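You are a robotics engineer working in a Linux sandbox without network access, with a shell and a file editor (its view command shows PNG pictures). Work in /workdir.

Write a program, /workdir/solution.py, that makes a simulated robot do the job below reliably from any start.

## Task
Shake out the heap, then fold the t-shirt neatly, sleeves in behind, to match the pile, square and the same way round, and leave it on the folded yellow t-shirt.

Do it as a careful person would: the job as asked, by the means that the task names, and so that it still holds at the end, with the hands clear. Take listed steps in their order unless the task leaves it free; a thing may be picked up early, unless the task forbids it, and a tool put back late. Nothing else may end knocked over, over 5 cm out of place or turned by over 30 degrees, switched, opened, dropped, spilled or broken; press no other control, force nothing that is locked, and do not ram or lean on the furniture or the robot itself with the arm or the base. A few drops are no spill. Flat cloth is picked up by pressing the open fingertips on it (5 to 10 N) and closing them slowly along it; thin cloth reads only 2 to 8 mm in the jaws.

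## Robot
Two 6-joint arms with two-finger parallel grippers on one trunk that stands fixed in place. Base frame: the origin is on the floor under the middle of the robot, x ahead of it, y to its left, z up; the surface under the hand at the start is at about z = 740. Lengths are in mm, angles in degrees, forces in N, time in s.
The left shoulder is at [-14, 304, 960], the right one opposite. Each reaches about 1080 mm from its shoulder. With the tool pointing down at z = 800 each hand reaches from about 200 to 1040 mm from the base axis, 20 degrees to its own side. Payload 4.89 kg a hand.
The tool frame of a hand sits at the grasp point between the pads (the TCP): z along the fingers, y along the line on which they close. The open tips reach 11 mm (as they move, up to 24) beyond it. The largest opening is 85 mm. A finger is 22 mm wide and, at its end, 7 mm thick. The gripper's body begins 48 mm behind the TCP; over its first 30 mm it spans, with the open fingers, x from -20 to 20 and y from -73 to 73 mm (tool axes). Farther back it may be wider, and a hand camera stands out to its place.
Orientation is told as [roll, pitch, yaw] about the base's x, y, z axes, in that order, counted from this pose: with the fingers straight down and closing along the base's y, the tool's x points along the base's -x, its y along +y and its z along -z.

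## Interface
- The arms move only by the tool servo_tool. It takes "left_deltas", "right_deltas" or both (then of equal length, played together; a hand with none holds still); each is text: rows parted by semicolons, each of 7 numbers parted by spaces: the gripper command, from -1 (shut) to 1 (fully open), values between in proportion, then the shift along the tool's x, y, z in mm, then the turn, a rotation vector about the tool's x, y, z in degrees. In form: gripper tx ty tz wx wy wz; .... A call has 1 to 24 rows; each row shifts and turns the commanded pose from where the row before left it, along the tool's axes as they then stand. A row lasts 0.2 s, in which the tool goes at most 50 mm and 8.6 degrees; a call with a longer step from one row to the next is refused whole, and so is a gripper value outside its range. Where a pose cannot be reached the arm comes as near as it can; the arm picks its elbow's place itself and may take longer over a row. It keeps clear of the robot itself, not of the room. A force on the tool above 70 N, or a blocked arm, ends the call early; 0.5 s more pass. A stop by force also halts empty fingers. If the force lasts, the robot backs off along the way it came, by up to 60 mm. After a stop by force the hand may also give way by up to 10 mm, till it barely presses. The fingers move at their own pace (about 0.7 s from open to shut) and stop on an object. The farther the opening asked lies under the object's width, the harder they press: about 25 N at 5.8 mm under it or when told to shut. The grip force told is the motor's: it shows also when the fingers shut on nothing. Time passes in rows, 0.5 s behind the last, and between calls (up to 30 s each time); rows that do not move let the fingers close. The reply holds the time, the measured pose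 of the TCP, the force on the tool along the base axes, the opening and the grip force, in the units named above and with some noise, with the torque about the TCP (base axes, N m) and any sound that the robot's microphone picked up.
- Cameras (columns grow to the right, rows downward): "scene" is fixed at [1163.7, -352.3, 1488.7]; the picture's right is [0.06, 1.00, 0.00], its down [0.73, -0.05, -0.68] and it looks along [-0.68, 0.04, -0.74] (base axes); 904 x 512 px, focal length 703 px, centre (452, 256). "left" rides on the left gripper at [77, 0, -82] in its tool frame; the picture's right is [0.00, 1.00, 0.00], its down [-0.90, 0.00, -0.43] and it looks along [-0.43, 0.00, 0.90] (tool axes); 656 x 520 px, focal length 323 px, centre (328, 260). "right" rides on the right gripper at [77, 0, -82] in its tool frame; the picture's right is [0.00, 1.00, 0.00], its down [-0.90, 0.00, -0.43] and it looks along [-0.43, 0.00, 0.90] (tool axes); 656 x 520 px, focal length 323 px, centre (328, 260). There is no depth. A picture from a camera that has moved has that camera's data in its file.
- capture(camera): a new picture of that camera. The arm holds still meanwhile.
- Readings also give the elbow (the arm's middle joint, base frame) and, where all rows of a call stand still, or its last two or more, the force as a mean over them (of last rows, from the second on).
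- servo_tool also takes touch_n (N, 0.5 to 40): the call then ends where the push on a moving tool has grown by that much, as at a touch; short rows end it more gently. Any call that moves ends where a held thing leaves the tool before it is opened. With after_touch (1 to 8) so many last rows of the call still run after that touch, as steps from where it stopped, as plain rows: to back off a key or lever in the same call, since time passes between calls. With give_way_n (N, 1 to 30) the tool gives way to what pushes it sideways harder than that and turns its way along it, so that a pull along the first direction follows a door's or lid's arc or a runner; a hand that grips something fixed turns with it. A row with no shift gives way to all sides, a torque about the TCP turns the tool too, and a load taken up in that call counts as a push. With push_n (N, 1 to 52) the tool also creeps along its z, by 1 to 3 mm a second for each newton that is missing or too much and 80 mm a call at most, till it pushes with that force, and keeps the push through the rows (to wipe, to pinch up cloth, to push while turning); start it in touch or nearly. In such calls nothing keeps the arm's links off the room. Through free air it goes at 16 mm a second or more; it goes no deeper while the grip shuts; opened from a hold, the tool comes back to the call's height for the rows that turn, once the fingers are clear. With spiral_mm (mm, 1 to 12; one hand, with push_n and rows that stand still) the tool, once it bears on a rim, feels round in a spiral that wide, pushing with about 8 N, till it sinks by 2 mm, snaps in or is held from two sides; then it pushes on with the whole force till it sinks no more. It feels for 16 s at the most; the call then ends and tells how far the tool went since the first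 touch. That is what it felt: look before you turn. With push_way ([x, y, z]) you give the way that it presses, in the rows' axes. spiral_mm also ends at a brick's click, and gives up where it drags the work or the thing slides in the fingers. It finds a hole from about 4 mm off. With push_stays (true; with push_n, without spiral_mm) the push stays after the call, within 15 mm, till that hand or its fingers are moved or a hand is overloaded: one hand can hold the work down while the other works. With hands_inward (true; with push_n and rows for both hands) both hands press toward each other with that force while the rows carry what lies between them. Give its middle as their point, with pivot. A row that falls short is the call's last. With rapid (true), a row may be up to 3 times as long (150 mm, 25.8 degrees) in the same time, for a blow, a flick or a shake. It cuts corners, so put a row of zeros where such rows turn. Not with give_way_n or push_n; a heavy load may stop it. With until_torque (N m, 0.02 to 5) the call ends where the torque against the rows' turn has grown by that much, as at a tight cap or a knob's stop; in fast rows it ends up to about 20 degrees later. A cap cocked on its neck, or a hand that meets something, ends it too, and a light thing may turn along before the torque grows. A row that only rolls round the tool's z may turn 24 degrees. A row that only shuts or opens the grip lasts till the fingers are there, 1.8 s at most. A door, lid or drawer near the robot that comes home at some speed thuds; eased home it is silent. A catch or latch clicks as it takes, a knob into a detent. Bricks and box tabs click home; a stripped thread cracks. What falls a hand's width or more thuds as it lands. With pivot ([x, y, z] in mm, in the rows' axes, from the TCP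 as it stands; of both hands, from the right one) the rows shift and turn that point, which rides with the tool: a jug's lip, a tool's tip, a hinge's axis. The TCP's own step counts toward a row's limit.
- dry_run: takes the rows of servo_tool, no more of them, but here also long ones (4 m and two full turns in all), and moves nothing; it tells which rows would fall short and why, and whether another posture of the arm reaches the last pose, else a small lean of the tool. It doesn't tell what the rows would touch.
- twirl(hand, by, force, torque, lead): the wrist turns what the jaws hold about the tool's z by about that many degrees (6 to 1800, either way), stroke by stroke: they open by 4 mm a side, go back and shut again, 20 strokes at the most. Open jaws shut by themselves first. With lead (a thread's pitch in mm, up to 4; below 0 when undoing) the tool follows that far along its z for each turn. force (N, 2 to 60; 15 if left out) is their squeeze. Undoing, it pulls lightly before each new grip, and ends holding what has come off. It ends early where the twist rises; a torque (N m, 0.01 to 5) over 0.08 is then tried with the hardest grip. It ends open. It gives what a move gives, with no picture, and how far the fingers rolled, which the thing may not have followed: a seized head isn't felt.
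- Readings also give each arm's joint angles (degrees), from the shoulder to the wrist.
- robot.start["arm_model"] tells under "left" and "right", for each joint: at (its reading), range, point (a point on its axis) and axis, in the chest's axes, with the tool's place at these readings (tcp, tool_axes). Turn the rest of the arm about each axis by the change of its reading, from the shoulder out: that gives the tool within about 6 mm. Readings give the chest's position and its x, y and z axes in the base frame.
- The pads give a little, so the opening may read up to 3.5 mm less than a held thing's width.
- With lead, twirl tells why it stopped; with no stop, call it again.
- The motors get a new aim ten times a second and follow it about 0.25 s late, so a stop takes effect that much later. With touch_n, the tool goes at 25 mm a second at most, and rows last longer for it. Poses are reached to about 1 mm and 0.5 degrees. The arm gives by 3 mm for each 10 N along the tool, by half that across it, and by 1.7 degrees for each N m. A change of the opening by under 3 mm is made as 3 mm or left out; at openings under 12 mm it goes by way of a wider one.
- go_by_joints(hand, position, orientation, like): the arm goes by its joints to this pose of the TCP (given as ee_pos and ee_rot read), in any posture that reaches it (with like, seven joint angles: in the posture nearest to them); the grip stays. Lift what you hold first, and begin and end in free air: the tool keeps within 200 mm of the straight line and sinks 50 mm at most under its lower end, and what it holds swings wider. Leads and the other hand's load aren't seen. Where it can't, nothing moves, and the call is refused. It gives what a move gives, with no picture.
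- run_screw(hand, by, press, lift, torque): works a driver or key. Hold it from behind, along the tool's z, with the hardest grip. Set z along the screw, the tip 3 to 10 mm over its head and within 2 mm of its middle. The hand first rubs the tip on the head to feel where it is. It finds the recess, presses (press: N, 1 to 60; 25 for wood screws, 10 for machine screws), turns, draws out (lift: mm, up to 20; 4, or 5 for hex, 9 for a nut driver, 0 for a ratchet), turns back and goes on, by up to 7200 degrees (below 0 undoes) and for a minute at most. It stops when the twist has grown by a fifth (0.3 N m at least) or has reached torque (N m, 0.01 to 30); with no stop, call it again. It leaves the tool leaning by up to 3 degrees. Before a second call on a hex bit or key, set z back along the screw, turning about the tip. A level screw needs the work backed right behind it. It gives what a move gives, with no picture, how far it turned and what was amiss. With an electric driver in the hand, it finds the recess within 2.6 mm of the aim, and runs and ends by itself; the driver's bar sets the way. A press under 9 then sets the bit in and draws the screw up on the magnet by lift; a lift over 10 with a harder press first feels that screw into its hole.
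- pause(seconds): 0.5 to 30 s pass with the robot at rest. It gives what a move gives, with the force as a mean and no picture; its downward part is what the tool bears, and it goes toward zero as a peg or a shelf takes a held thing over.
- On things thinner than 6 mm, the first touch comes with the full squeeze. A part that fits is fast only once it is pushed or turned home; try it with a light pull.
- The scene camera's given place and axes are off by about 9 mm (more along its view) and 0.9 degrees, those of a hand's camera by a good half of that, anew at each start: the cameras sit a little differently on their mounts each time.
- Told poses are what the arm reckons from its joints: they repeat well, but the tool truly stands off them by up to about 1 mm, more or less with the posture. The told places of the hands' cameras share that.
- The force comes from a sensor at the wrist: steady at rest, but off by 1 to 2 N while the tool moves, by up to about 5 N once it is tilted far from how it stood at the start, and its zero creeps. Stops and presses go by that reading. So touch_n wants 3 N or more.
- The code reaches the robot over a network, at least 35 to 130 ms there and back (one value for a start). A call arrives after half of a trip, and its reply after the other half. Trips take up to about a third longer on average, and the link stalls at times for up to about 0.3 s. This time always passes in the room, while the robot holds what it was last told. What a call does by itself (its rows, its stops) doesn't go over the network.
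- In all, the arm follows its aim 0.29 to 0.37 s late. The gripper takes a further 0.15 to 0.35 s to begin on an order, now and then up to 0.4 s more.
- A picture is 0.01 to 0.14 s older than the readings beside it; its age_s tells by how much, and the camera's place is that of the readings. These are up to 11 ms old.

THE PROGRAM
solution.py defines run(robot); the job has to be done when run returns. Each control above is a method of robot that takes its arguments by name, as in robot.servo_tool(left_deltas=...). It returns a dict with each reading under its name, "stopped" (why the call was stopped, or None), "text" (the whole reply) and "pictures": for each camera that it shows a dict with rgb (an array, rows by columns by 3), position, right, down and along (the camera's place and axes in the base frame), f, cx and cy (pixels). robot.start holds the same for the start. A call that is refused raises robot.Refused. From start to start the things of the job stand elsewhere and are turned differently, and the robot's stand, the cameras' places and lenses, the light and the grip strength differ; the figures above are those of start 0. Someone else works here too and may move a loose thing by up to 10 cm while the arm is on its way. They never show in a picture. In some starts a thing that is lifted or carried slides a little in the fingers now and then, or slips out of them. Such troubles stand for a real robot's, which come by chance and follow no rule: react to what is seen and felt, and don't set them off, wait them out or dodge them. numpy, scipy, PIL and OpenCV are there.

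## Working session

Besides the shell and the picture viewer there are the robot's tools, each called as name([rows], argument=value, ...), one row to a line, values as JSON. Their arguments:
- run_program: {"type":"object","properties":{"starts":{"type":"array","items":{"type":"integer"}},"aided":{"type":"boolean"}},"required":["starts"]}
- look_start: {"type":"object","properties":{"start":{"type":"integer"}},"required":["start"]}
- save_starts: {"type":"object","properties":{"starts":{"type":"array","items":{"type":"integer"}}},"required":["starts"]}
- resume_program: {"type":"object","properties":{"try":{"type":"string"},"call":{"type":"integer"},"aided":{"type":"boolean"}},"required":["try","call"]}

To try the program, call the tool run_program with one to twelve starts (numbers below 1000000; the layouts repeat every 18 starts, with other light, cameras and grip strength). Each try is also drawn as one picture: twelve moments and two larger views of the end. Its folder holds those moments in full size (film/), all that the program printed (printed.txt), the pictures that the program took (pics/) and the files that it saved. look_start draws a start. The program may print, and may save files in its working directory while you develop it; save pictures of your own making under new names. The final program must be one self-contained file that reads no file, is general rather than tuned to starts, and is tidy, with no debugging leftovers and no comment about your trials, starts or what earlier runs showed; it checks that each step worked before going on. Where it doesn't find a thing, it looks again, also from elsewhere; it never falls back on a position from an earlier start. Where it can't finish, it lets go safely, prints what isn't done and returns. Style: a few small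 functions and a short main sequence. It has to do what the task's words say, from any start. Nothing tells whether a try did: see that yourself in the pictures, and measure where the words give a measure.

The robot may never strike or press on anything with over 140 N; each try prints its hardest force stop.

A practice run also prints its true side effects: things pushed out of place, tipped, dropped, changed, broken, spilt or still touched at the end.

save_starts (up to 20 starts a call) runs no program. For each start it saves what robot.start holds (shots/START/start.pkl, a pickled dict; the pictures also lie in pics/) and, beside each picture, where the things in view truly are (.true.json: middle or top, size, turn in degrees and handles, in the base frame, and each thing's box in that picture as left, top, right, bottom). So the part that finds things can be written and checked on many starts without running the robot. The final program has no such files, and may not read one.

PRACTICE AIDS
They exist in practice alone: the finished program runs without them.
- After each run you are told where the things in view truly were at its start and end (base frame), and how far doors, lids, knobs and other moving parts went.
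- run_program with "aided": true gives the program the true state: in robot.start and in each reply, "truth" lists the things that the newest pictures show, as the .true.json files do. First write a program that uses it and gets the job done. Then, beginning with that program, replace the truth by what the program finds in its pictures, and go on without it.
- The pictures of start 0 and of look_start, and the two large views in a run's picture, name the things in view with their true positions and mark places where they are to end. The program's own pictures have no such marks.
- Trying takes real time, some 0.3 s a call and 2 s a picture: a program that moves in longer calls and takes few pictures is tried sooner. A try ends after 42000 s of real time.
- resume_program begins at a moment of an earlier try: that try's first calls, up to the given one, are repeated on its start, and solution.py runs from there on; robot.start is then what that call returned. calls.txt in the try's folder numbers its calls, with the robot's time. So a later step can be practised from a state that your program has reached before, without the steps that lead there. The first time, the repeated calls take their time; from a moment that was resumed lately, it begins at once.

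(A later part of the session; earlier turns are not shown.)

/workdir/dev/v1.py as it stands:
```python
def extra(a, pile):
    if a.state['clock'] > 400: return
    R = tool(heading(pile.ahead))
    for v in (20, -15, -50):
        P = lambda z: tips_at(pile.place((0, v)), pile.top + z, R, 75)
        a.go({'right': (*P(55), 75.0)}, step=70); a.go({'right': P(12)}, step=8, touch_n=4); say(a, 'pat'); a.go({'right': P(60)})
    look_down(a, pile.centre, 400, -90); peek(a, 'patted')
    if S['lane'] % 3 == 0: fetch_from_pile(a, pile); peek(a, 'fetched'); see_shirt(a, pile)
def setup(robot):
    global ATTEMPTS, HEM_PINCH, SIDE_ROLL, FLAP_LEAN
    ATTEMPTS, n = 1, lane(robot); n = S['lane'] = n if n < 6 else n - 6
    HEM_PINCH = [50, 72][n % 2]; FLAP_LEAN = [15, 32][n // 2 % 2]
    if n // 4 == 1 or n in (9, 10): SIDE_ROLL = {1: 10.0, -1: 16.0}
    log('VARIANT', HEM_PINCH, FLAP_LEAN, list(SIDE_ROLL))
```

View /workdir/dev/v2.png

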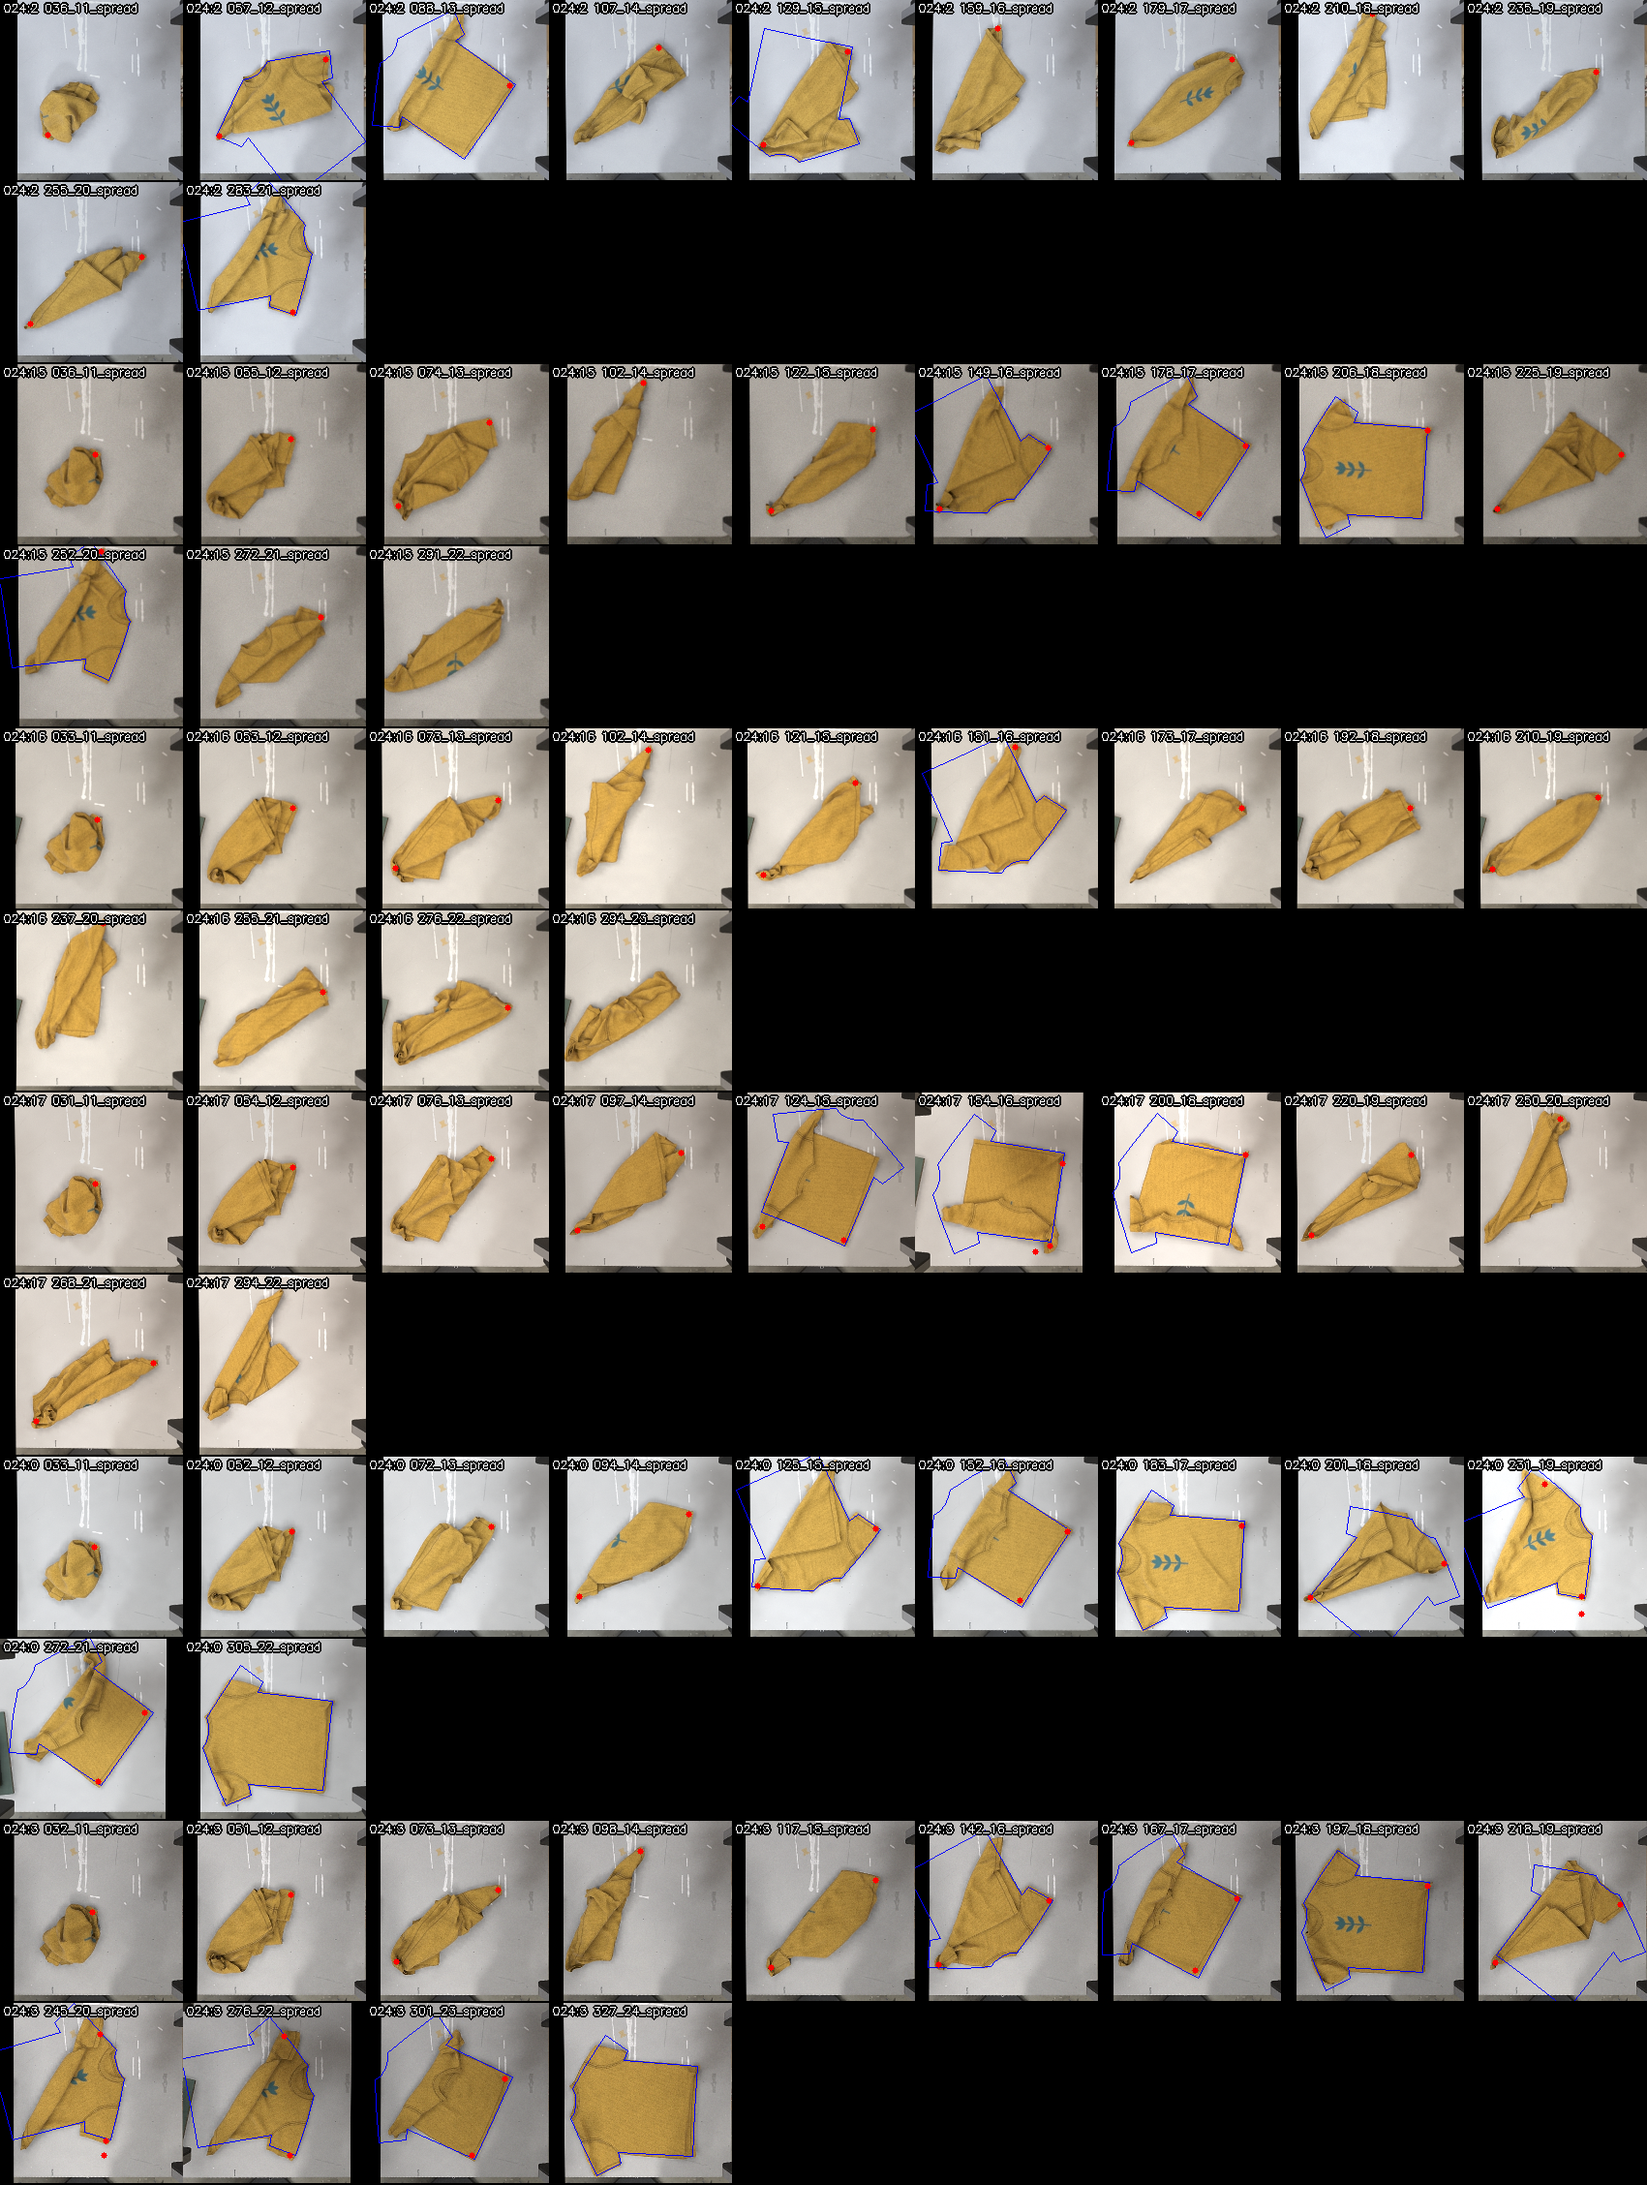

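```bash
cd /workdir; wc -l src/*.py dev/hook.py dev/v1.py; cat src/a_core.py
```

```text
  318 src/a_core.py
  132 src/b_shirt.py
  131 src/c_look.py
  219 src/d_spread.py
  256 src/e_fold.py
   96 dev/hook.py
   14 dev/v1.py
 1166 total
"""Shake out the t-shirt, fold it like those on the pile and lay it on top of them."""
import cv2
import numpy as np
from scipy import ndimage
from scipy.optimize import least_squares
from scipy.spatial.transform import Rotation


class Trouble(Exception):
    """A step did not work."""


class Missed(Trouble):
    """A pinch came up empty; the cloth lies much as it did."""


# ---------------------------------------------------------------- geometry
UP = np.array([0.0, 0.0, 1.0])
DOWN = np.diag([-1.0, 1.0, -1.0])


def unit(v):
    v = np.asarray(v, float)
    return v / max(np.linalg.norm(v), 1e-9)


def heading(v):
    return float(np.degrees(np.arctan2(v[1], v[0])))


def way(angle):
    return np.array([np.cos(np.radians(angle)), np.sin(np.radians(angle))])


def wrap(angle, period=360.0):
    return (angle + period / 2) % period - period / 2


def at(xy, z):
    return np.array([xy[0], xy[1], z], float)


def turn_z(angle):
    return Rotation.from_euler("z", angle, degrees=True).as_matrix()


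def swing(tilt, toward):
    """The turn that swings what points down toward this heading."""
    return Rotation.from_rotvec(tilt * at(way(toward - 90), 0), degrees=True).as_matrix()


def tool(yaw, tilt=0.0, toward=None):
    """Fingers down and turned by yaw, then their tips swung by tilt toward a heading."""
    return swing(tilt, yaw if toward is None else toward) @ turn_z(yaw) @ DOWN


def yaw_of(rotation):
    return wrap(heading(rotation[:, 1]) - 90)


def spin_between(start, end):
    """The turn from one rotation of the tool to another, the way round that the wrist can go."""
    spin = Rotation.from_matrix(start.T @ end).as_rotvec(degrees=True)
    change = yaw_of(end) - yaw_of(start)
    return spin - 360 * unit(spin) if abs(change) > 120 and change * (start @ spin)[2] < 0 else spin


def extent(points, axis, band, step=10.0):
    """The usual least and greatest coordinate of an outline along one axis, over a band of the other."""
    cuts = [points[abs(points[:, 1 - axis] - c) <= step / 2, axis] for c in np.arange(band[0], band[1] + 1, step)]
    ends = [(cut.min(), cut.max()) for cut in cuts if len(cut)]
    return np.median(ends, axis=0) if ends else np.zeros(2)


# ---------------------------------------------------------------- the robot
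HANDS = ("left", "right")
OPEN, SHUT = 85.0, 0.0
ARM_BASE = {"left": (60.0, 420.0, 0.0), "right": (60.0, -420.0, 0.0)}
ARM_SPAN = {"left": 798.0, "right": 750.0}
WRIST_SIDE = {"left": 127.0, "right": -127.0}
WRIST_OUT, WRIST_DROP = 100.0, 242.0
SURFACE = 740.0


def tip_reach(opening):
    """How far the fingertips stand beyond the TCP at this opening."""
    return 57.15 * np.sqrt(1 - ((opening / 2 - 5.1) / 57.15) ** 2) - 32.6


def as_text(rows):
    return "; ".join(" ".join("%.3f" % x for x in row) for row in rows)


class View:
    """A picture with its camera's pose."""

    def __init__(self, rgb, origin, axes, f, centre):
        self.rgb, self.origin, self.axes, self.f, self.centre = rgb, origin, axes, f, centre

    def project(self, points):
        local = (np.asarray(points, float) - self.origin) @ self.axes
        return self.centre + self.f * local[..., :2] / np.maximum(local[..., 2:], 1.0)

    def sample(self, image, grid, z, outside=0.0):
        """The values that an image of this view has on a grid of places at height z."""
        pixels = self.project(np.dstack([grid, np.full(grid.shape[:2], z)])).astype(np.float32)
        return cv2.remap(image.astype(np.float32), pixels[..., 0], pixels[..., 1], cv2.INTER_LINEAR, borderValue=outside)


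class Arms:
    """The robot in the table's frame: x from its near edge inward, y to the left, z up from its top."""

    def __init__(self, robot):
        self.robot, self.state = robot, dict(robot.start)
        self.origin, self.axes = SURFACE * UP, np.eye(3)
        self.opening = {h: OPEN for h in HANDS}
        self.lens_shift = np.zeros(3)  # the right camera's offset from its given place, in its own axes
        self.wide = True               # whether the left wrist keeps wide of the right shoulder

    def local(self, point):
        return (np.asarray(point, float) - self.origin) @ self.axes

    def pos(self, hand):
        return self.local(self.state[hand + "_ee_pos"])

    def rot(self, hand):
        return self.axes.T @ Rotation.from_euler("xyz", self.state[hand + "_ee_rot"], degrees=True).as_matrix() @ DOWN

    def yaw(self, hand):
        return yaw_of(self.rot(hand))

    def width(self, hand):
        return float(self.state[hand + "_grip_width"])

    def base(self, hand):
        return self.local(np.add(self.robot.start["chest position"], ARM_BASE[hand]))

    def look(self):
        picture = self.robot.capture(camera="right")["pictures"]["right"]
        axes = self.axes.T @ np.array([picture["right"], picture["down"], picture["along"]], float).T
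        return View(picture["rgb"], self.local(picture["position"]) + axes @ self.lens_shift, axes,
                    picture["f"], np.array([picture["cx"], picture["cy"]]) - 0.5)

    def rows(self, stops, step):
        """The rows of straight legs. A stop maps a hand to (position, rotation, opening), where None keeps what was;
        it may also give its own "step" in mm a row, or its least number of "rows"."""
        hands = [h for h in HANDS if any(h in stop for stop in stops)]
        now = {h: (self.pos(h), self.rot(h), self.opening[h]) for h in hands}
        rows = {h: [] for h in hands}
        for stop in stops:
            goal = {h: [old if new is None else new for new, old in zip((*stop.get(h, ()), None, None, None), now[h])]
                    for h in hands}
            shift = {h: goal[h][0] - now[h][0] for h in hands}
            spin = {h: spin_between(now[h][1], goal[h][1]) for h in hands}
            pace = stop.get("step", step)
            need = max(max(np.linalg.norm(shift[h]) / pace, np.linalg.norm(spin[h]) / max(8.0, pace / 6.0)) for h in hands)
            count = max(stop.get("rows", 1), int(np.ceil(need)))
            for h in hands:
                command = np.clip(2 * goal[h][2] / OPEN - 1, -1, 1)
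                for k in range(count):
                    axes = now[h][1] @ Rotation.from_rotvec(spin[h] * k / count, degrees=True).as_matrix()
                    rows[h].append((command, *(shift[h] @ axes / count), *(spin[h] / count)))
            now = goal
        return {h: np.array(rows[h]) for h in hands}

    def go(self, *stops, step=45.0, **options):
        """Play the legs; tells why the robot stopped early, if it did."""
        rows = self.rows(stops, step)
        every = np.vstack(list(rows.values()))
        if np.linalg.norm(every[:, 1:4], axis=1).max() > 49.9 or np.linalg.norm(every[:, 4:], axis=1).max() > 8.5:
            options["rapid"] = True
        for first in range(0, len(every) // len(rows), 24):
            part = {h: r[first:first + 24] for h, r in rows.items()}
            try:
                self.state.update(self.robot.servo_tool(**{h + "_deltas": as_text(r) for h, r in part.items()}, **options))
            except self.robot.Refused as refusal:
                return str(refusal)
            self.opening.update({h: (r[-1, 0] + 1) * OPEN / 2 for h, r in part.items()})
            if self.state["stopped"]:
                return self.state["stopped"]
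            if "out of reach" in self.state["text"]:
                return "a pose was out of reach"
        return None

    def must(self, *stops, **options):
        reason = self.go(*stops, **options)
        if reason:
            raise Trouble(reason)

    def can(self, *stops):
        """Would the arms get through these legs?"""
        rows = self.rows([{h: stop[h] for h in HANDS if h in stop} for stop in stops], 140.0)
        return "fall short" not in self.robot.dry_run(**{h + "_deltas": as_text(r[:24]) for h, r in rows.items()})["text"]

    def reaches(self, hand, point, rotation):
        """Is this pose within the arm's length?"""
        wrist = point - WRIST_DROP * rotation[:, 2] - self.base(hand)
        aside = np.arcsin(np.clip(WRIST_SIDE[hand] / np.linalg.norm(wrist[:2]), -1, 1))
        ahead = way(heading(wrist) + np.degrees(aside))
        link = WRIST_OUT * unit([-rotation[2, 2], rotation[:2, 2] @ ahead])
        return np.hypot(wrist[:2] @ ahead - link[0], wrist[2] - link[1]) <= ARM_SPAN[hand]

    def toward(self, hand, point):
        """The heading in which the fingers lean."""
        outward = heading(np.asarray(point)[:2] - self.base(hand)[:2])
        return outward - (np.interp(point[1], (-150, 0, 150), (30, 24, 0)) if hand == "left" and self.wide else 0)

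    def lean(self, hand, point, yaw=None):
        """The least tilt of the fingers with which the arm reaches this point."""
        toward = self.toward(hand, point)
        radius = np.linalg.norm(point[:2] - self.base(hand)[:2])
        least = np.interp(point[1], (-30, 100), (42, 24)) if hand == "left" else np.interp(radius, (200, 290), (-20, 0))
        most = np.interp(point[2], (20, 400), (54, 80))
        return next((tilt for tilt in np.arange(least, most, 2.0)
                     if self.reaches(hand, point, tool(toward if yaw is None else yaw, tilt, toward))), most)

    def pose(self, hand, point, yaw=None):
        toward = self.toward(hand, point)
        return point, tool(toward if yaw is None else yaw, self.lean(hand, point, yaw), toward)


# ---------------------------------------------------------------- seeing, on a map of the table
CELL = 2.0
MAP_CORNER = np.array([-80.0, -340.0])
MAP_POINTS = MAP_CORNER + CELL * np.stack(np.meshgrid(np.arange(385), np.arange(520), indexing="ij"), -1)


def to_cells(points):
    return (np.asarray(points, float) - MAP_CORNER) / CELL


def from_cells(cells):
    return np.asarray(cells, float) * CELL + MAP_CORNER


def values_at(field, points):
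    return ndimage.map_coordinates(field, to_cells(points).T, order=1, mode="nearest")


def colour_maps(view, z=4.0):
    """Map masks, at height z, of the yellow cloth, its teal print and the green board; the table counts as white."""
    image = cv2.GaussianBlur(view.rgb.astype(np.float32), (0, 0), 0.7) + 1
    light = image.min(-1)
    r, g, b = np.moveaxis(image / image[light >= np.percentile(light, 70)].mean(0), -1, 0)
    yellow = (b < 0.68 * g) & (g > 0.62 * r) & (g < 0.97 * r) & (r > 0.15)
    teal = (r < 0.79 * g) & (b > 0.70 * g) & (g > 0.25)
    green = (r < 0.92 * g) & (b > 0.80 * g) & (b < 1.03 * g) & (g > 0.22) & (g < 0.65)
    yellow, teal, green = (view.sample(mask, MAP_POINTS, z) > 0.5 for mask in (yellow, teal, green))
    cloth = ndimage.binary_closing(yellow | teal & ndimage.binary_closing(yellow, iterations=8), iterations=2)
    cloth = ndimage.binary_fill_holes(ndimage.binary_opening(cloth, iterations=2))
    return cloth, cloth & teal, ndimage.binary_opening(green & ~cloth, iterations=2)


def crease_map(view, z):
    """Map mask, at height z, of where the shading changes sharply."""
    shade = view.sample(np.log(cv2.GaussianBlur(view.rgb[..., 0].astype(np.float32), (0, 0), 2.0) + 5), MAP_POINTS, z)
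    return np.hypot(*np.gradient(shade, CELL)) > 0.014


def fill(polygon):
    mask = np.zeros(MAP_POINTS.shape[:2], np.uint8)
    cv2.fillPoly(mask, [np.round(to_cells(polygon)[:, ::-1]).astype(np.int32)], 1)
    return mask > 0


def area(mask):
    return mask.sum() * CELL ** 2


def middle_of(mask):
    return MAP_POINTS[mask].mean(0)


def distance_from(mask):
    return CELL * ndimage.distance_transform_edt(~mask)


def blobs(mask, least_area):
    """The connected parts of a map mask, largest first."""
    labels = ndimage.label(mask)[0]
    sizes = np.bincount(labels.ravel())[1:] * CELL ** 2
    return [labels == k + 1 for k in np.argsort(-sizes) if sizes[k] >= least_area]


def outline(mask):
    contour = max(cv2.findContours(mask.astype(np.uint8), cv2.RETR_EXTERNAL, cv2.CHAIN_APPROX_NONE)[0], key=len)
    return from_cells(contour[:, 0, ::-1])


class Stack:
    """Folded cloth from above, as a rectangle: u runs across it and v toward the collar, from its centre."""

    def __init__(self, mask, printed, collar):
        self.mask, self.printed, edge = mask, printed & mask, outline(mask)
        angle = heading(collar) + wrap(cv2.minAreaRect(edge.astype(np.float32))[2] - heading(collar), 90)
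        for _ in range(2):
            self.ahead, self.axes = way(angle), np.array([way(angle - 90), way(angle)])
            own = (edge - middle_of(mask)) @ self.axes.T
            span = np.ptp(own[:, 1]) / 4
            near, far = (extent(own, 0, (v - 20, v + 20)).mean() for v in (-span, span))
            angle -= heading((2 * span, far - near))
        limits = np.array([extent(own, 0, (-80, 70)), (extent(own, 1, (-60, 60))[0], own[:, 1].max())])
        self.centre, self.size = middle_of(mask) + limits.mean(1) @ self.axes, np.ptp(limits, axis=1)
        self.edge = self.own(edge)

    def place(self, points):
        return self.centre + np.asarray(points) @ self.axes

    def own(self, points):
        return (points - self.centre) @ self.axes.T

    def sticks_out(self):
        return (abs(self.edge) - self.size / 2).max()

    def print_top(self):
        """The middle of the print's upper end, on the map."""
        own = self.own(MAP_POINTS[self.printed])
        return self.place((own[own[:, 1] > own[:, 1].max() - 30, 0].mean(), own[:, 1].max()))
```

```bash
cd /workdir; cat src/b_shirt.py src/c_look.py
```

```text
# ---------------------------------------------------------------- the shirt's cut
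# Half of its outline when flat: u across from the middle, v up from the hem; each edge has a name.
CUT = [((0, 0), "hem"), ((155, 0), "side"), ((159, 256), "sleeve"), ((195, 245), "sleeve"), ((243, 325), "arm"),
       ((132, 386), "top"), ((52, 425), "top"), ((30, 415), "top"), ((0, 411), None)]
HALF_BODY, LENGTH = 158.0, 425.0


def cut_samples(spacing=8.0):
    """Points along the flat outline, with their outward normals and the names of their edges."""
    points, normals, names = [], [], []
    for (start, name), (end, _) in zip(CUT, CUT[1:]):
        edge = np.subtract(end, start)
        count = int(round(np.linalg.norm(edge) / spacing))
        for side in (-1, 1):
            points += [(start + edge * (k + 0.5) / count) * (side, 1) for k in range(count)]
            normals += [unit([edge[1] * side, -edge[0]])] * count
            names += [name] * count
    return np.array(points), np.array(normals), np.array(names)


CUT_POINTS, CUT_NORMALS, CUT_NAMES = cut_samples()
CUT_WEIGHTS = np.array([{"sleeve": 0.4, "arm": 0.6, "top": 1.5}.get(name, 1.0) for name in CUT_NAMES])
CUT_POLYGON = np.array([p for p, _ in CUT] + [(-u, v) for (u, v), _ in CUT[-2:0:-1]], float)
CUT_MIDDLE = np.array([0.0, 220.0])


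class Shirt:
    """The cloth on the map, with the flat cut laid over it where their edges agree best;
    room tells where the fingers may go, and collar the way in which the collar is expected, if any."""

    def __init__(self, mask, printed, room, collar):
        self.mask, self.printed, self.edge, self.collar = mask, printed & mask, outline(mask), collar
        self.area, self.middle = area(mask), middle_of(mask)
        self.depth = cv2.GaussianBlur(distance_from(mask) - distance_from(~mask), (0, 0), 1.5)
        self.slope = np.gradient(self.depth, CELL)
        self.grippable = MAP_POINTS[mask & room] if (mask & room).any() else MAP_POINTS[mask]
        self.pose = max((self.refine(pose) for pose in self.guesses()), key=self.merit)
        self.shape = self.own(self.edge)
        self.neckline = self.shape[(abs(self.shape[:, 0]) < 72) & (self.shape[:, 1] > CUT_MIDDLE[1])]

    @property
    def up(self):
        return way(self.pose[2] + 90)

    def place(self, points, pose=None):
        """From the cut's coordinates to the map."""
        pose = self.pose if pose is None else pose
        return (np.asarray(points, float) - CUT_MIDDLE) @ turn_z(pose[2])[:2, :2].T + pose[:2]

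    def own(self, points):
        """From the map to the cut's coordinates."""
        return (np.asarray(points, float) - self.pose[:2]) @ turn_z(self.pose[2])[:2, :2] + CUT_MIDDLE

    def guesses(self, coarse=3, reach=55):
        """The few poses of the cut that match a coarse map best."""
        size = CELL * coarse
        cells = cv2.blur(self.mask.astype(np.float32), (coarse, coarse))[::coarse, ::coarse]
        kernel = np.zeros((2 * reach + 1,) * 2, np.float32)
        for sign in (-1, 1):
            spots = np.round((CUT_POINTS - CUT_MIDDLE + sign * 7 * CUT_NORMALS) / size).astype(int) + reach
            np.add.at(kernel, tuple(spots.T), -sign * CUT_WEIGHTS)
        inside = np.round((CUT_POLYGON - CUT_MIDDLE) / size + reach).astype(np.int32)[:, ::-1]
        kernel = cv2.GaussianBlur(kernel, (0, 0), 0.9) + cv2.fillPoly(np.zeros_like(kernel), [inside], 0.025)
        found = []
        for angle in range(0, 360, 5):
            turned = cv2.warpAffine(kernel, cv2.getRotationMatrix2D((reach, reach), angle, 1.0), kernel.shape)
            _, score, _, (col, row) = cv2.minMaxLoc(cv2.filter2D(cells, -1, turned, borderType=cv2.BORDER_CONSTANT))
            found.append((score, (*from_cells([row * coarse, col * coarse]), angle)))
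        peaks = [f for k, f in enumerate(found) if f[0] >= max(found[k - 1][0], found[(k + 1) % len(found)][0])]
        return [np.array(pose, float) for _, pose in sorted(peaks, reverse=True)[:5]]

    def misfit(self, pose):
        """Per sample of the cut: how far it lies outside the cloth's edge, and whether that edge runs its way."""
        gap, sx, sy = (values_at(field, self.place(CUT_POINTS, pose)) for field in (self.depth, *self.slope))
        normals = CUT_NORMALS @ turn_z(pose[2])[:2, :2].T
        return gap, sx * normals[:, 0] + sy * normals[:, 1] > 0.7 * np.hypot(sx, sy)

    def refine(self, pose):
        gap, parallel = self.misfit(pose)
        weights = CUT_WEIGHTS * (parallel & (abs(gap) < 25))
        return least_squares(lambda p: np.r_[weights * self.misfit(p)[0], 0.05 * (p - pose)], pose,
                             loss="cauchy", f_scale=5.0, max_nfev=12).x

    def merit(self, pose):
        gap, parallel = self.misfit(pose)
        stray = area(self.mask & ~fill(self.place(CUT_POLYGON, pose)))
        return (CUT_WEIGHTS * parallel * np.exp(-(gap / 9) ** 2)).sum() - stray / 1000 + 25 * way(pose[2] + 90) @ self.collar

    def follow(self, now):
        """Shift the cut till its neckline lies on the edge of the cloth as it is now."""
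        self.pose[:2] += least_squares(lambda shift: values_at(now.depth, self.place(self.neckline) + shift), (0.0, 0.0),
                                       loss="soft_l1", f_scale=3.0).x

    def shows(self, name, within=11.0):
        """The share of this edge of the cut that is an edge of the cloth, on the worse side."""
        gap, parallel = self.misfit(self.pose)
        agrees = parallel & (abs(gap) < within)
        return min(agrees[(CUT_NAMES == name) & (CUT_POINTS[:, 0] * side > 0)].mean() for side in (-1, 1))

    def shows_hem(self):
        hem, side = self.shows("hem", 16), self.shows("side", 16)
        return self.area > 85000 and side >= 0.3 and (hem >= 0.4 or side >= 0.6 and self.shows("top") < 0.3)

    def shows_neck(self):
        return self.area > 115000 or self.area > 68000 and self.shows("top") >= 0.75

    def shows_front(self):
        """While the hem lies open, a turned-over collar may show a little of the print on the back."""
        return area(self.printed) > (250 if self.shows_hem() else 30)

    def lies_flat(self):
        length, width = np.ptp(extent(self.shape, 1, (-25, 25))), np.ptp(extent(self.shape, 0, (130, 220)))
        return self.area > 118000 and self.shows("top", 14) >= 0.5 and length > LENGTH - 42 and width > 2 * HALF_BODY - 25

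    def farthest(self, point):
        return self.edge[np.argmax(np.linalg.norm(self.edge - point, axis=1))]

    def corner_near(self, point, outward):
        """The point of the outline, about here, that sticks out most this way."""
        beyond = np.maximum(np.linalg.norm(self.edge - point, axis=1) - 45, 0)
        return self.edge[np.argmax(self.edge @ outward - 2 * beyond)]

    def inward(self, tip):
        return unit(middle_of(self.mask & (np.linalg.norm(MAP_POINTS - tip, axis=-1) < 35)) - tip)

    def hem_corners(self):
        return [self.corner_near(p, unit(p - self.place((0, HALF_BODY)))) for p in self.place([(-HALF_BODY, 0), (HALF_BODY, 0)])]

    def sleeve_tips(self):
        return [self.corner_near(self.place((side * 225, 320)), side * way(self.pose[2])) for side in (-1, 1)]


# ---------------------------------------------------------------- looking around
FAST = 100.0
RIM = 5.0  # the table's rounded edge
PARK = (np.array([-130.0, 200.0, 260.0]), tool(-10, 25), OPEN)
SEARCH = [(220, 300), (220, 450), (380, 200), (250, -100)]


def look_down(a, centre, height, yaw=None):
    """A picture by the right hand from straight above this place, with the left hand out of the way."""
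    yaw = yaw or np.copysign(90.0, a.yaw("right"))
    spot, rotation = np.asarray(centre) + 62 * way(yaw), tool(yaw, -11)
    while not a.reaches("right", at(spot, height), rotation):
        spot, height = spot - 3 * unit(spot - a.base("right")[:2]), max(height - 10, 320)
    rise = {h: (a.pos(h) + UP * max(0, 110 - a.pos(h)[2]),) for h in HANDS}
    goal = {"right": (at(spot, height), rotation, OPEN), "left": PARK, "step": FAST}
    if a.go(rise, goal, step=50):
        a.must(goal)
    return a.look()


def feel(a, xy, start, lowest):
    """The height at which the right hand's fingertips touch something here."""
    rotation = a.pose("right", at(xy, start + 40), a.yaw("right"))[1]
    behind = 6 * np.hypot(*rotation[2, :2]) * UP - tip_reach(SHUT) * rotation[:, 2]
    a.must({"right": (at(xy, start + 60) + behind, rotation, SHUT), "step": FAST}, {"right": (at(xy, start) + behind,), "step": 30})
    if not a.go({"right": (at(xy, lowest) + behind,)}, step=5, touch_n=4):
        raise Trouble("the fingers felt no surface")
    level = (a.pos("right") - behind)[2]
    a.must({"right": (at(xy, start + 60) + behind, None, OPEN)})
    return level


def table_edge(view, angles, offsets, blur):
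    """The line beyond which the view turns light: the length of it that shows, its normal's heading, its distance."""
    shade = np.log(cv2.GaussianBlur(view.rgb.min(-1).astype(np.float32), (0, 0), 1.0) + 10)
    along, found = np.arange(-700, 700, 10.0), []
    for angle in angles:
        grid = offsets[:, None, None] * way(angle) + along[:, None] * way(angle + 90)
        near, far = (view.sample(shade, grid + side * blur * way(angle), 0, np.nan) for side in (-1, 1))
        length = 10 * np.clip(np.nan_to_num(far - near) / 0.3, -1, 1).sum(1)
        found.append((length.max(), angle, offsets[length.argmax()]))
    return max(found)


def set_frame(a, angle, offset):
    corner = a.origin + a.axes @ at((offset + RIM) * way(angle), 0)
    a.axes = a.axes @ turn_z(angle)
    a.origin = a.axes @ (corner @ a.axes * (1, 0, 1))


def centre_lens(a, centre):
    """Two pictures from one place, half a turn apart, show how far the camera is off on its mount."""
    views = [look_down(a, centre, 420, yaw) for yaw in (-90, 90)]
    near = np.linalg.norm(MAP_POINTS - centre, axis=-1) < 200
    parts = [blobs(colour_maps(view, 20)[0] & near, 3000) for view in views]
    if all(parts):
        error = (middle_of(parts[1][0]) - middle_of(parts[0][0])) / 2
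        if np.linalg.norm(error) < 20:
            a.lens_shift = a.lens_shift - at(error, 0) @ views[1].axes


def find_table(a):
    """Lay the frame along the table's near edge and on its top."""
    for yaw in (0, -45, 45):
        a.must({"right": (at(a.pos("right"), max(a.pos("right")[2], 340)), tool(yaw))})
        length, angle, offset = table_edge(a.look(), np.arange(-80, 80, 1.0), np.arange(300, 800, 4.0), 6)
        if length > 200:
            break
    else:
        raise Trouble("the table's edge is not in view")
    set_frame(a, angle, offset)
    parts = blobs(colour_maps(a.look(), 20)[0], 3000)
    centre_lens(a, min(map(middle_of, parts), key=lambda p: abs(p[1]), default=np.array([220.0, 0.0])))
    view = a.look()
    cloth, _, board = colour_maps(view)
    bare = MAP_POINTS[(distance_from(cloth | board) > 70) & (MAP_POINTS[..., 0] > 150)]
    set_frame(a, *table_edge(view, np.arange(-3, 3, 0.1), np.arange(-30, 30, 1.0), 1)[1:])
    a.origin = a.origin + UP * feel(a, bare[np.argmin(np.linalg.norm(bare - (300, 0), axis=1))], 30, -30)


def see_pile(a, places, top):
    """The folded cloth on the green board; its collar lies opposite the print."""
    places = [np.array(place, float) for place in places]
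    for _ in range(len(places) + 3):
        view = look_down(a, places[0], 400, -90)
        cloth, printed, board = colour_maps(view, top - 10)
        parts = [part for part in blobs(cloth, 8000) if area(board & (distance_from(part) < 20)) > 1500]
        if not parts:
            places = places[1:] + places[:1]
        elif np.linalg.norm(middle_of(parts[0]) - places[0]) > 30:
            places.insert(0, middle_of(parts[0]))
        else:
            printed &= parts[0]
            pile = Stack(parts[0], printed, middle_of(parts[0]) - middle_of(printed) if printed.any() else (1, 0))
            pile.top, pile.creased = top, crease_map(view, top - 10)
            return pile
    raise Trouble("the pile is not in view")


def level_lens(a, pile, top):
    """Two pictures of the pile, a known way apart, show how far the camera is off along its view."""
    views = [look_down(a, pile.place((0, v)), 400, -90) for v in (-70, 70)]
    first, second = (colour_maps(view, top - 10)[0] & (distance_from(pile.mask) < 12) for view in views)
    moved = (views[1].origin - views[0].origin)[:2]
    error = (middle_of(second) - middle_of(first)) @ moved / (moved @ moved) * (views[1].origin[2] - top)
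    if abs(error) < 20:
        a.lens_shift = a.lens_shift + error * UP @ views[1].axes


def find_pile(a):
    pile = see_pile(a, SEARCH, 50)
    top = feel(a, pile.centre, 110, 0)
    level_lens(a, pile, top)
    return see_pile(a, [pile.centre, *SEARCH], top)


def see_shirt(a, pile, centre=(300, -25), height=480, collar=(0, 0)):
    """The cloth that lies on the table beside the pile."""
    for place, z in ((centre, height), ((200, 100), 480), ((400, -150), 480)):
        cloth, printed, _ = colour_maps(look_down(a, place, z))
        parts = blobs(cloth & beside(pile), 3000)
        if parts:
            return Shirt(parts[0], printed, (MAP_POINTS[..., 0] >= 18) & (distance_from(pile.mask) > 60), collar)
    raise Trouble("the t-shirt is not on the table")


def beside(pile):
    """The map without the pile and what it hides."""
    return (distance_from(pile.mask) > 16) & (MAP_POINTS[..., 1] < pile.centre[1] - 70)
```

```bash
cd /workdir; cat src/d_spread.py
```

```text
# ---------------------------------------------------------------- handling cloth
YAW_RANGE = (-125.0, 115.0)
LOW = 35.0   # the height at which cloth is trailed and let go
EMPTY = 0.6  # jaws that read less hold nothing


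def grip(a, hand, xy, along):
    """The tool's rotation for a pinch whose ridge runs along this heading, as far as the arm allows."""
    point = at(xy, 20)
    if hand == "right":
        options = [y for y in wrap(along, 180) + np.array([-180, 0, 180]) if YAW_RANGE[0] <= y <= YAW_RANGE[1]]
        return a.pose(hand, point, min(options, key=lambda y: abs(y + 15)))[1]
    toward = a.toward(hand, point)
    yaw = toward + np.clip(wrap(along - toward, 180), -15, 15 if xy[1] > 60 or not a.wide else 0)
    return tool(yaw, next((t for t in np.arange(a.lean(hand, point), 54, 2) if a.reaches(hand, point, tool(yaw, t))), 54))


def corner_pick(a, hand, shirt, tip, bite):
    """Where and how to pinch this corner of the cloth."""
    inward, spots = shirt.inward(tip), shirt.grippable
    spot = spots[np.argmin(np.linalg.norm(spots - tip - bite * inward, axis=1) + 2 * np.maximum(values_at(shirt.depth, spots), -6))]
    return spot, grip(a, hand, spot, heading(inward))


def tips_at(xy, z, rotation, opening=SHUT):
    """The pose with the fingertips' middle over this place and their lowest corner at this height."""
    return at(xy, z + 11 * abs(rotation[2, 0]) + opening / 2 * abs(rotation[2, 1])) - tip_reach(opening) * rotation[:, 2], rotation


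def carry_at(a, hand, xy, z, yaw=None):
    return tips_at(xy, z, a.pose(hand, at(xy, z + 20), yaw)[1])


def pinch(a, picks, opening=45.0, level=0.0, least=1.0):
    """Press the open fingertips on the cloth and shut them; picks maps a hand to its place and rotation."""
    def pose(hand, z):
        return tips_at(picks[hand][0], z, picks[hand][1], opening)
    a.must({**{h: (*pose(h, level + 70), opening) for h in picks}, "step": FAST},
           {**{h: pose(h, level + 13) for h in picks}, "step": 30})
    for hand in picks:
        a.go({hand: pose(hand, level - 18)}, step=5, touch_n=5)
    press = {h: (a.pos(h) - UP * (1 + 0.35 * opening * abs(picks[h][1][2, 1])),) for h in picks}
    a.go(press, {h: (None, None, SHUT) for h in picks})
    if min(map(a.width, picks)) < least:
        release(a, *picks)
        raise Missed("the fingers caught too little cloth")


def check_hold(a, *hands):
    if min(map(a.width, hands)) < EMPTY:
        raise Trouble("the cloth slipped out of a hand")


def release(a, *hands, opening=50.0):
    a.go({h: (None, None, opening) for h in hands})
    a.go({h: (a.pos(h) - 25 * a.rot(h)[:, 2] + UP * 50,) for h in hands})


def let_go(a):
    """Lower what the hands hold onto the table."""
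    held = [h for h in HANDS if a.opening[h] < 15]
    if held:
        inward = np.array([max(0, 130 - min(a.pos(h)[0] for h in held)), 0, 0])
        a.go({h: a.pose(h, a.pos(h) + inward, a.yaw(h)) for h in held})
        a.go({h: (at(a.pos(h), min(a.pos(h)[2], 100)),) for h in held})
        release(a, *held)


def until_gripped(step, *arguments):
    """Do a step that looks and then pinches, with a deeper bite each time that the pinch comes up empty."""
    for deeper in (0, 7, 14):
        try:
            return step(*arguments, deeper)
        except Missed:
            continue
    raise Trouble("the fingers got no hold of the cloth")


# ---------------------------------------------------------------- spreading the shirt
LONG_LINE = -28.0  # the heading from the left hand to the right one while they are far apart


def shake_out(a, pick, level=0.0):
    """Hang the shirt from one point, shake it, and trail it over the table to where the left hand reaches."""
    foot, head = np.array([435.0, -265.0]), np.array([125.0, 160.0])
    pinch(a, {"right": pick}, level=level)
    here, yaw = a.pos("right"), a.yaw("right")
    top = a.pose("right", at(foot, 640), yaw)[1]
    a.must({"right": (here + UP * 40,), "step": 25},
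           {"right": a.pose("right", at(0.6 * here[:2] + 0.4 * foot, 400), yaw), "step": 70}, {"right": (at(foot, 570), top), "step": 70},
           *[{"right": (at(foot, z),), "step": 140} for z in (520, 640, 520, 640)], {"right": (at(foot, 525),), "step": 50})
    check_hold(a, "right")
    a.must({"right": a.pose("right", at(head - 25 * unit(head - foot), LOW + 5), yaw), "step": 70},
           {"right": (at(head, LOW),), "step": 25})
    release(a, "right")
    return head


def drag(a, pick, goal):
    pinch(a, {"right": pick})
    a.must({"right": (at(pick[0] + 8 * unit(goal - pick[0]), LOW),), "step": 12},
           {"right": a.pose("right", at(goal, LOW), a.yaw("right")), "step": 35})
    release(a, "right")


def by_hand(tips):
    """Two corners, the left hand's first."""
    return sorted(tips, key=lambda p: p @ way(-35))


def left_can_take(a, picks):
    spot, rotation = picks["left"]
    return (spot[1] > -195 and a.reaches("left", at(spot, 20), rotation)
            and a.can(*[{h: tips_at(xy, z, r) for h, (xy, r) in picks.items()} for z in (70, -8)]))


def take_two(a, pile, shirt, tips, bite):
    """Pinch two corners; the right hand first draws the nearer one to where the left hand reaches."""
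    for _ in range(3):
        tips = by_hand(tips)
        picks = {h: corner_pick(a, h, shirt, tip, bite) for h, tip in zip(HANDS, tips)}
        if left_can_take(a, picks):
            pinch(a, picks)
            return Hold(a)
        spot = picks["left"][0]
        y = np.clip(spot[1] - 0.3 * max(spot[0] - 100, 0), -120, 150)
        goal = np.array([np.interp(y, (-120, 150), (50, 135)), y])
        span, middle = np.linalg.norm(tips[1] - tips[0]), shirt.middle
        drag(a, corner_pick(a, "right", shirt, tips[0], bite), goal)
        shirt = see_shirt(a, pile)
        first = goal + tips[0] - spot
        second = first + unit(tips[1] - first) * min(span, np.linalg.norm(tips[1] - first))
        tips = [shirt.corner_near(new, unit(old - middle)) for new, old in zip((first, second), tips)]
    raise Trouble("the left hand does not reach the t-shirt")


class Hold:
    """Both hands hold the cloth; a stop is given by the left hand's place and the line to the right one."""

    def __init__(self, a):
        gap = a.pos("right") - a.pos("left")
        self.a, self.line, self.span = a, heading(gap), np.linalg.norm(gap)
        self.twist = a.yaw("right") - self.line

    def stop(self, xy, z, line, span=None, **more):
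        far = at(xy + way(line) * (span or self.span), z)
        return {"left": self.a.pose("left", at(xy, z)),
                "right": self.a.pose("right", far, np.clip(line + self.twist, *YAW_RANGE)), **more}

    def stretch_and_shake(self, xy, z, line, most):
        a, self.span = self.a, min(self.span, most - 50)
        a.must({**{h: (a.pos(h) + UP * 40,) for h in HANDS}, "step": 25},
               self.stop((a.pos("left")[:2] + xy) / 2, z / 2 + 60, (self.line + line) / 2, step=60), self.stop(xy, z, line, step=60))
        a.go(self.stop(xy, z, line, most), step=8, touch_n=3.0)
        self.line, self.span = line, np.linalg.norm(a.pos("right") - a.pos("left")) - 8
        a.must(*[self.stop(xy, z + dz, line, self.span - 10, step=140) for dz in (80, -20, 80)], self.stop(xy, z, line, step=40))
        check_hold(a, *HANDS)

    def lay(self, start, end, z):
        """Lower the hanging cloth along a slope, so that it trails flat behind the hands."""
        a, line, end = self.a, self.line, np.array(end, float)
        starts = [np.add(start, (shift, shift / 2)) for shift in (0, 12, 24, 36)]
        start = next((xy for xy in starts if a.can(self.stop(xy, z, line))), starts[0])
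        run = end - start - 20 * unit(end - start)
        drop = min(z - LOW - 6, 0.9 * np.linalg.norm(run))
        a.must(self.stop(start, z, line, step=30), {"rows": 4},
               *[self.stop(start + run * k, z - drop * k, line, rows=2, step=140) for k in (1 / 3, 2 / 3, 1)],
               self.stop(end, LOW, line))
        release(a, *HANDS)
        return end


def lay_by_corners(a, pile, shirt, tips, bite):
    """Stretch the shirt between two corners and lay it down; gives the left hand's last place."""
    hold = take_two(a, pile, shirt, tips, bite)
    hold.stretch_and_shake(np.array([25.0, 40.0]), 430, LONG_LINE, 545)
    return hold.lay((-10, -80), (92, np.clip(MAP_POINTS[pile.mask][:, 1].min() - 75, 160, 195)), 355)


def lay_by_hem(a, pile, shirt, tips, bite):
    """Hang the shirt from its hem and lay it down with the collar to the left; gives the left hand's last place."""
    hold = take_two(a, pile, shirt, tips, bite + 6)
    hold.stretch_and_shake(np.array([100.0, 190.0]), 470, -8, 318)
    return hold.lay((114, 290), (64, -160), 425)


def will_lie_on_front(shirt, tips):
    """That depends on which side of the shirt the left hand takes."""
    left, right = by_hand(tips)
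    return (way(heading(right - left) + 90) @ shirt.up > 0) != shirt.shows_front()


def spread(a, pile, rounds=20):
    """Shake the shirt from ever better corners until its hem shows and it can be laid flat on its front."""
    anchor, shakes, bite, collar = None, 0, 13.0, (0, 0)
    for _ in range(rounds):
        a.wide, shirt = True, see_shirt(a, pile, collar=collar)
        if anchor is not None and shirt.lies_flat() and shirt.up[1] > 0.95 and not shirt.shows_front():
            return shirt
        tips = shirt.hem_corners() if shirt.shows_hem() else shirt.sleeve_tips() if shirt.shows_neck() else None
        tail = by_hand(tips)[1] if tips else shirt.farthest(shirt.middle if anchor is None else anchor)
        head = tail if anchor is None else shirt.corner_near(anchor, unit(anchor - tail))
        try:
            if tips and (will_lie_on_front(shirt, tips) or not shirt.shows_hem() and shirt.area < 115000):
                lay = lay_by_hem if shirt.shows_hem() else lay_by_corners
                anchor, shakes, collar = lay(a, pile, shirt, tips, bite), 0, way(LONG_LINE + 90)
            elif shakes and not tips and np.linalg.norm(tail - head) > 470 - 15 * shakes:
                anchor, shakes, collar = lay_by_corners(a, pile, shirt, [head, tail], bite), 0, (0, 0)
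            else:
                anchor, shakes, collar = shake_out(a, corner_pick(a, "right", shirt, tail, bite)), shakes + 1, (0, 0)
            bite = 13.0
        except Missed:
            bite += 6.0
        except Trouble:
            let_go(a)
            anchor, shakes, collar = None, 0, (0, 0)
    raise Trouble("the t-shirt did not come to lie flat")
```

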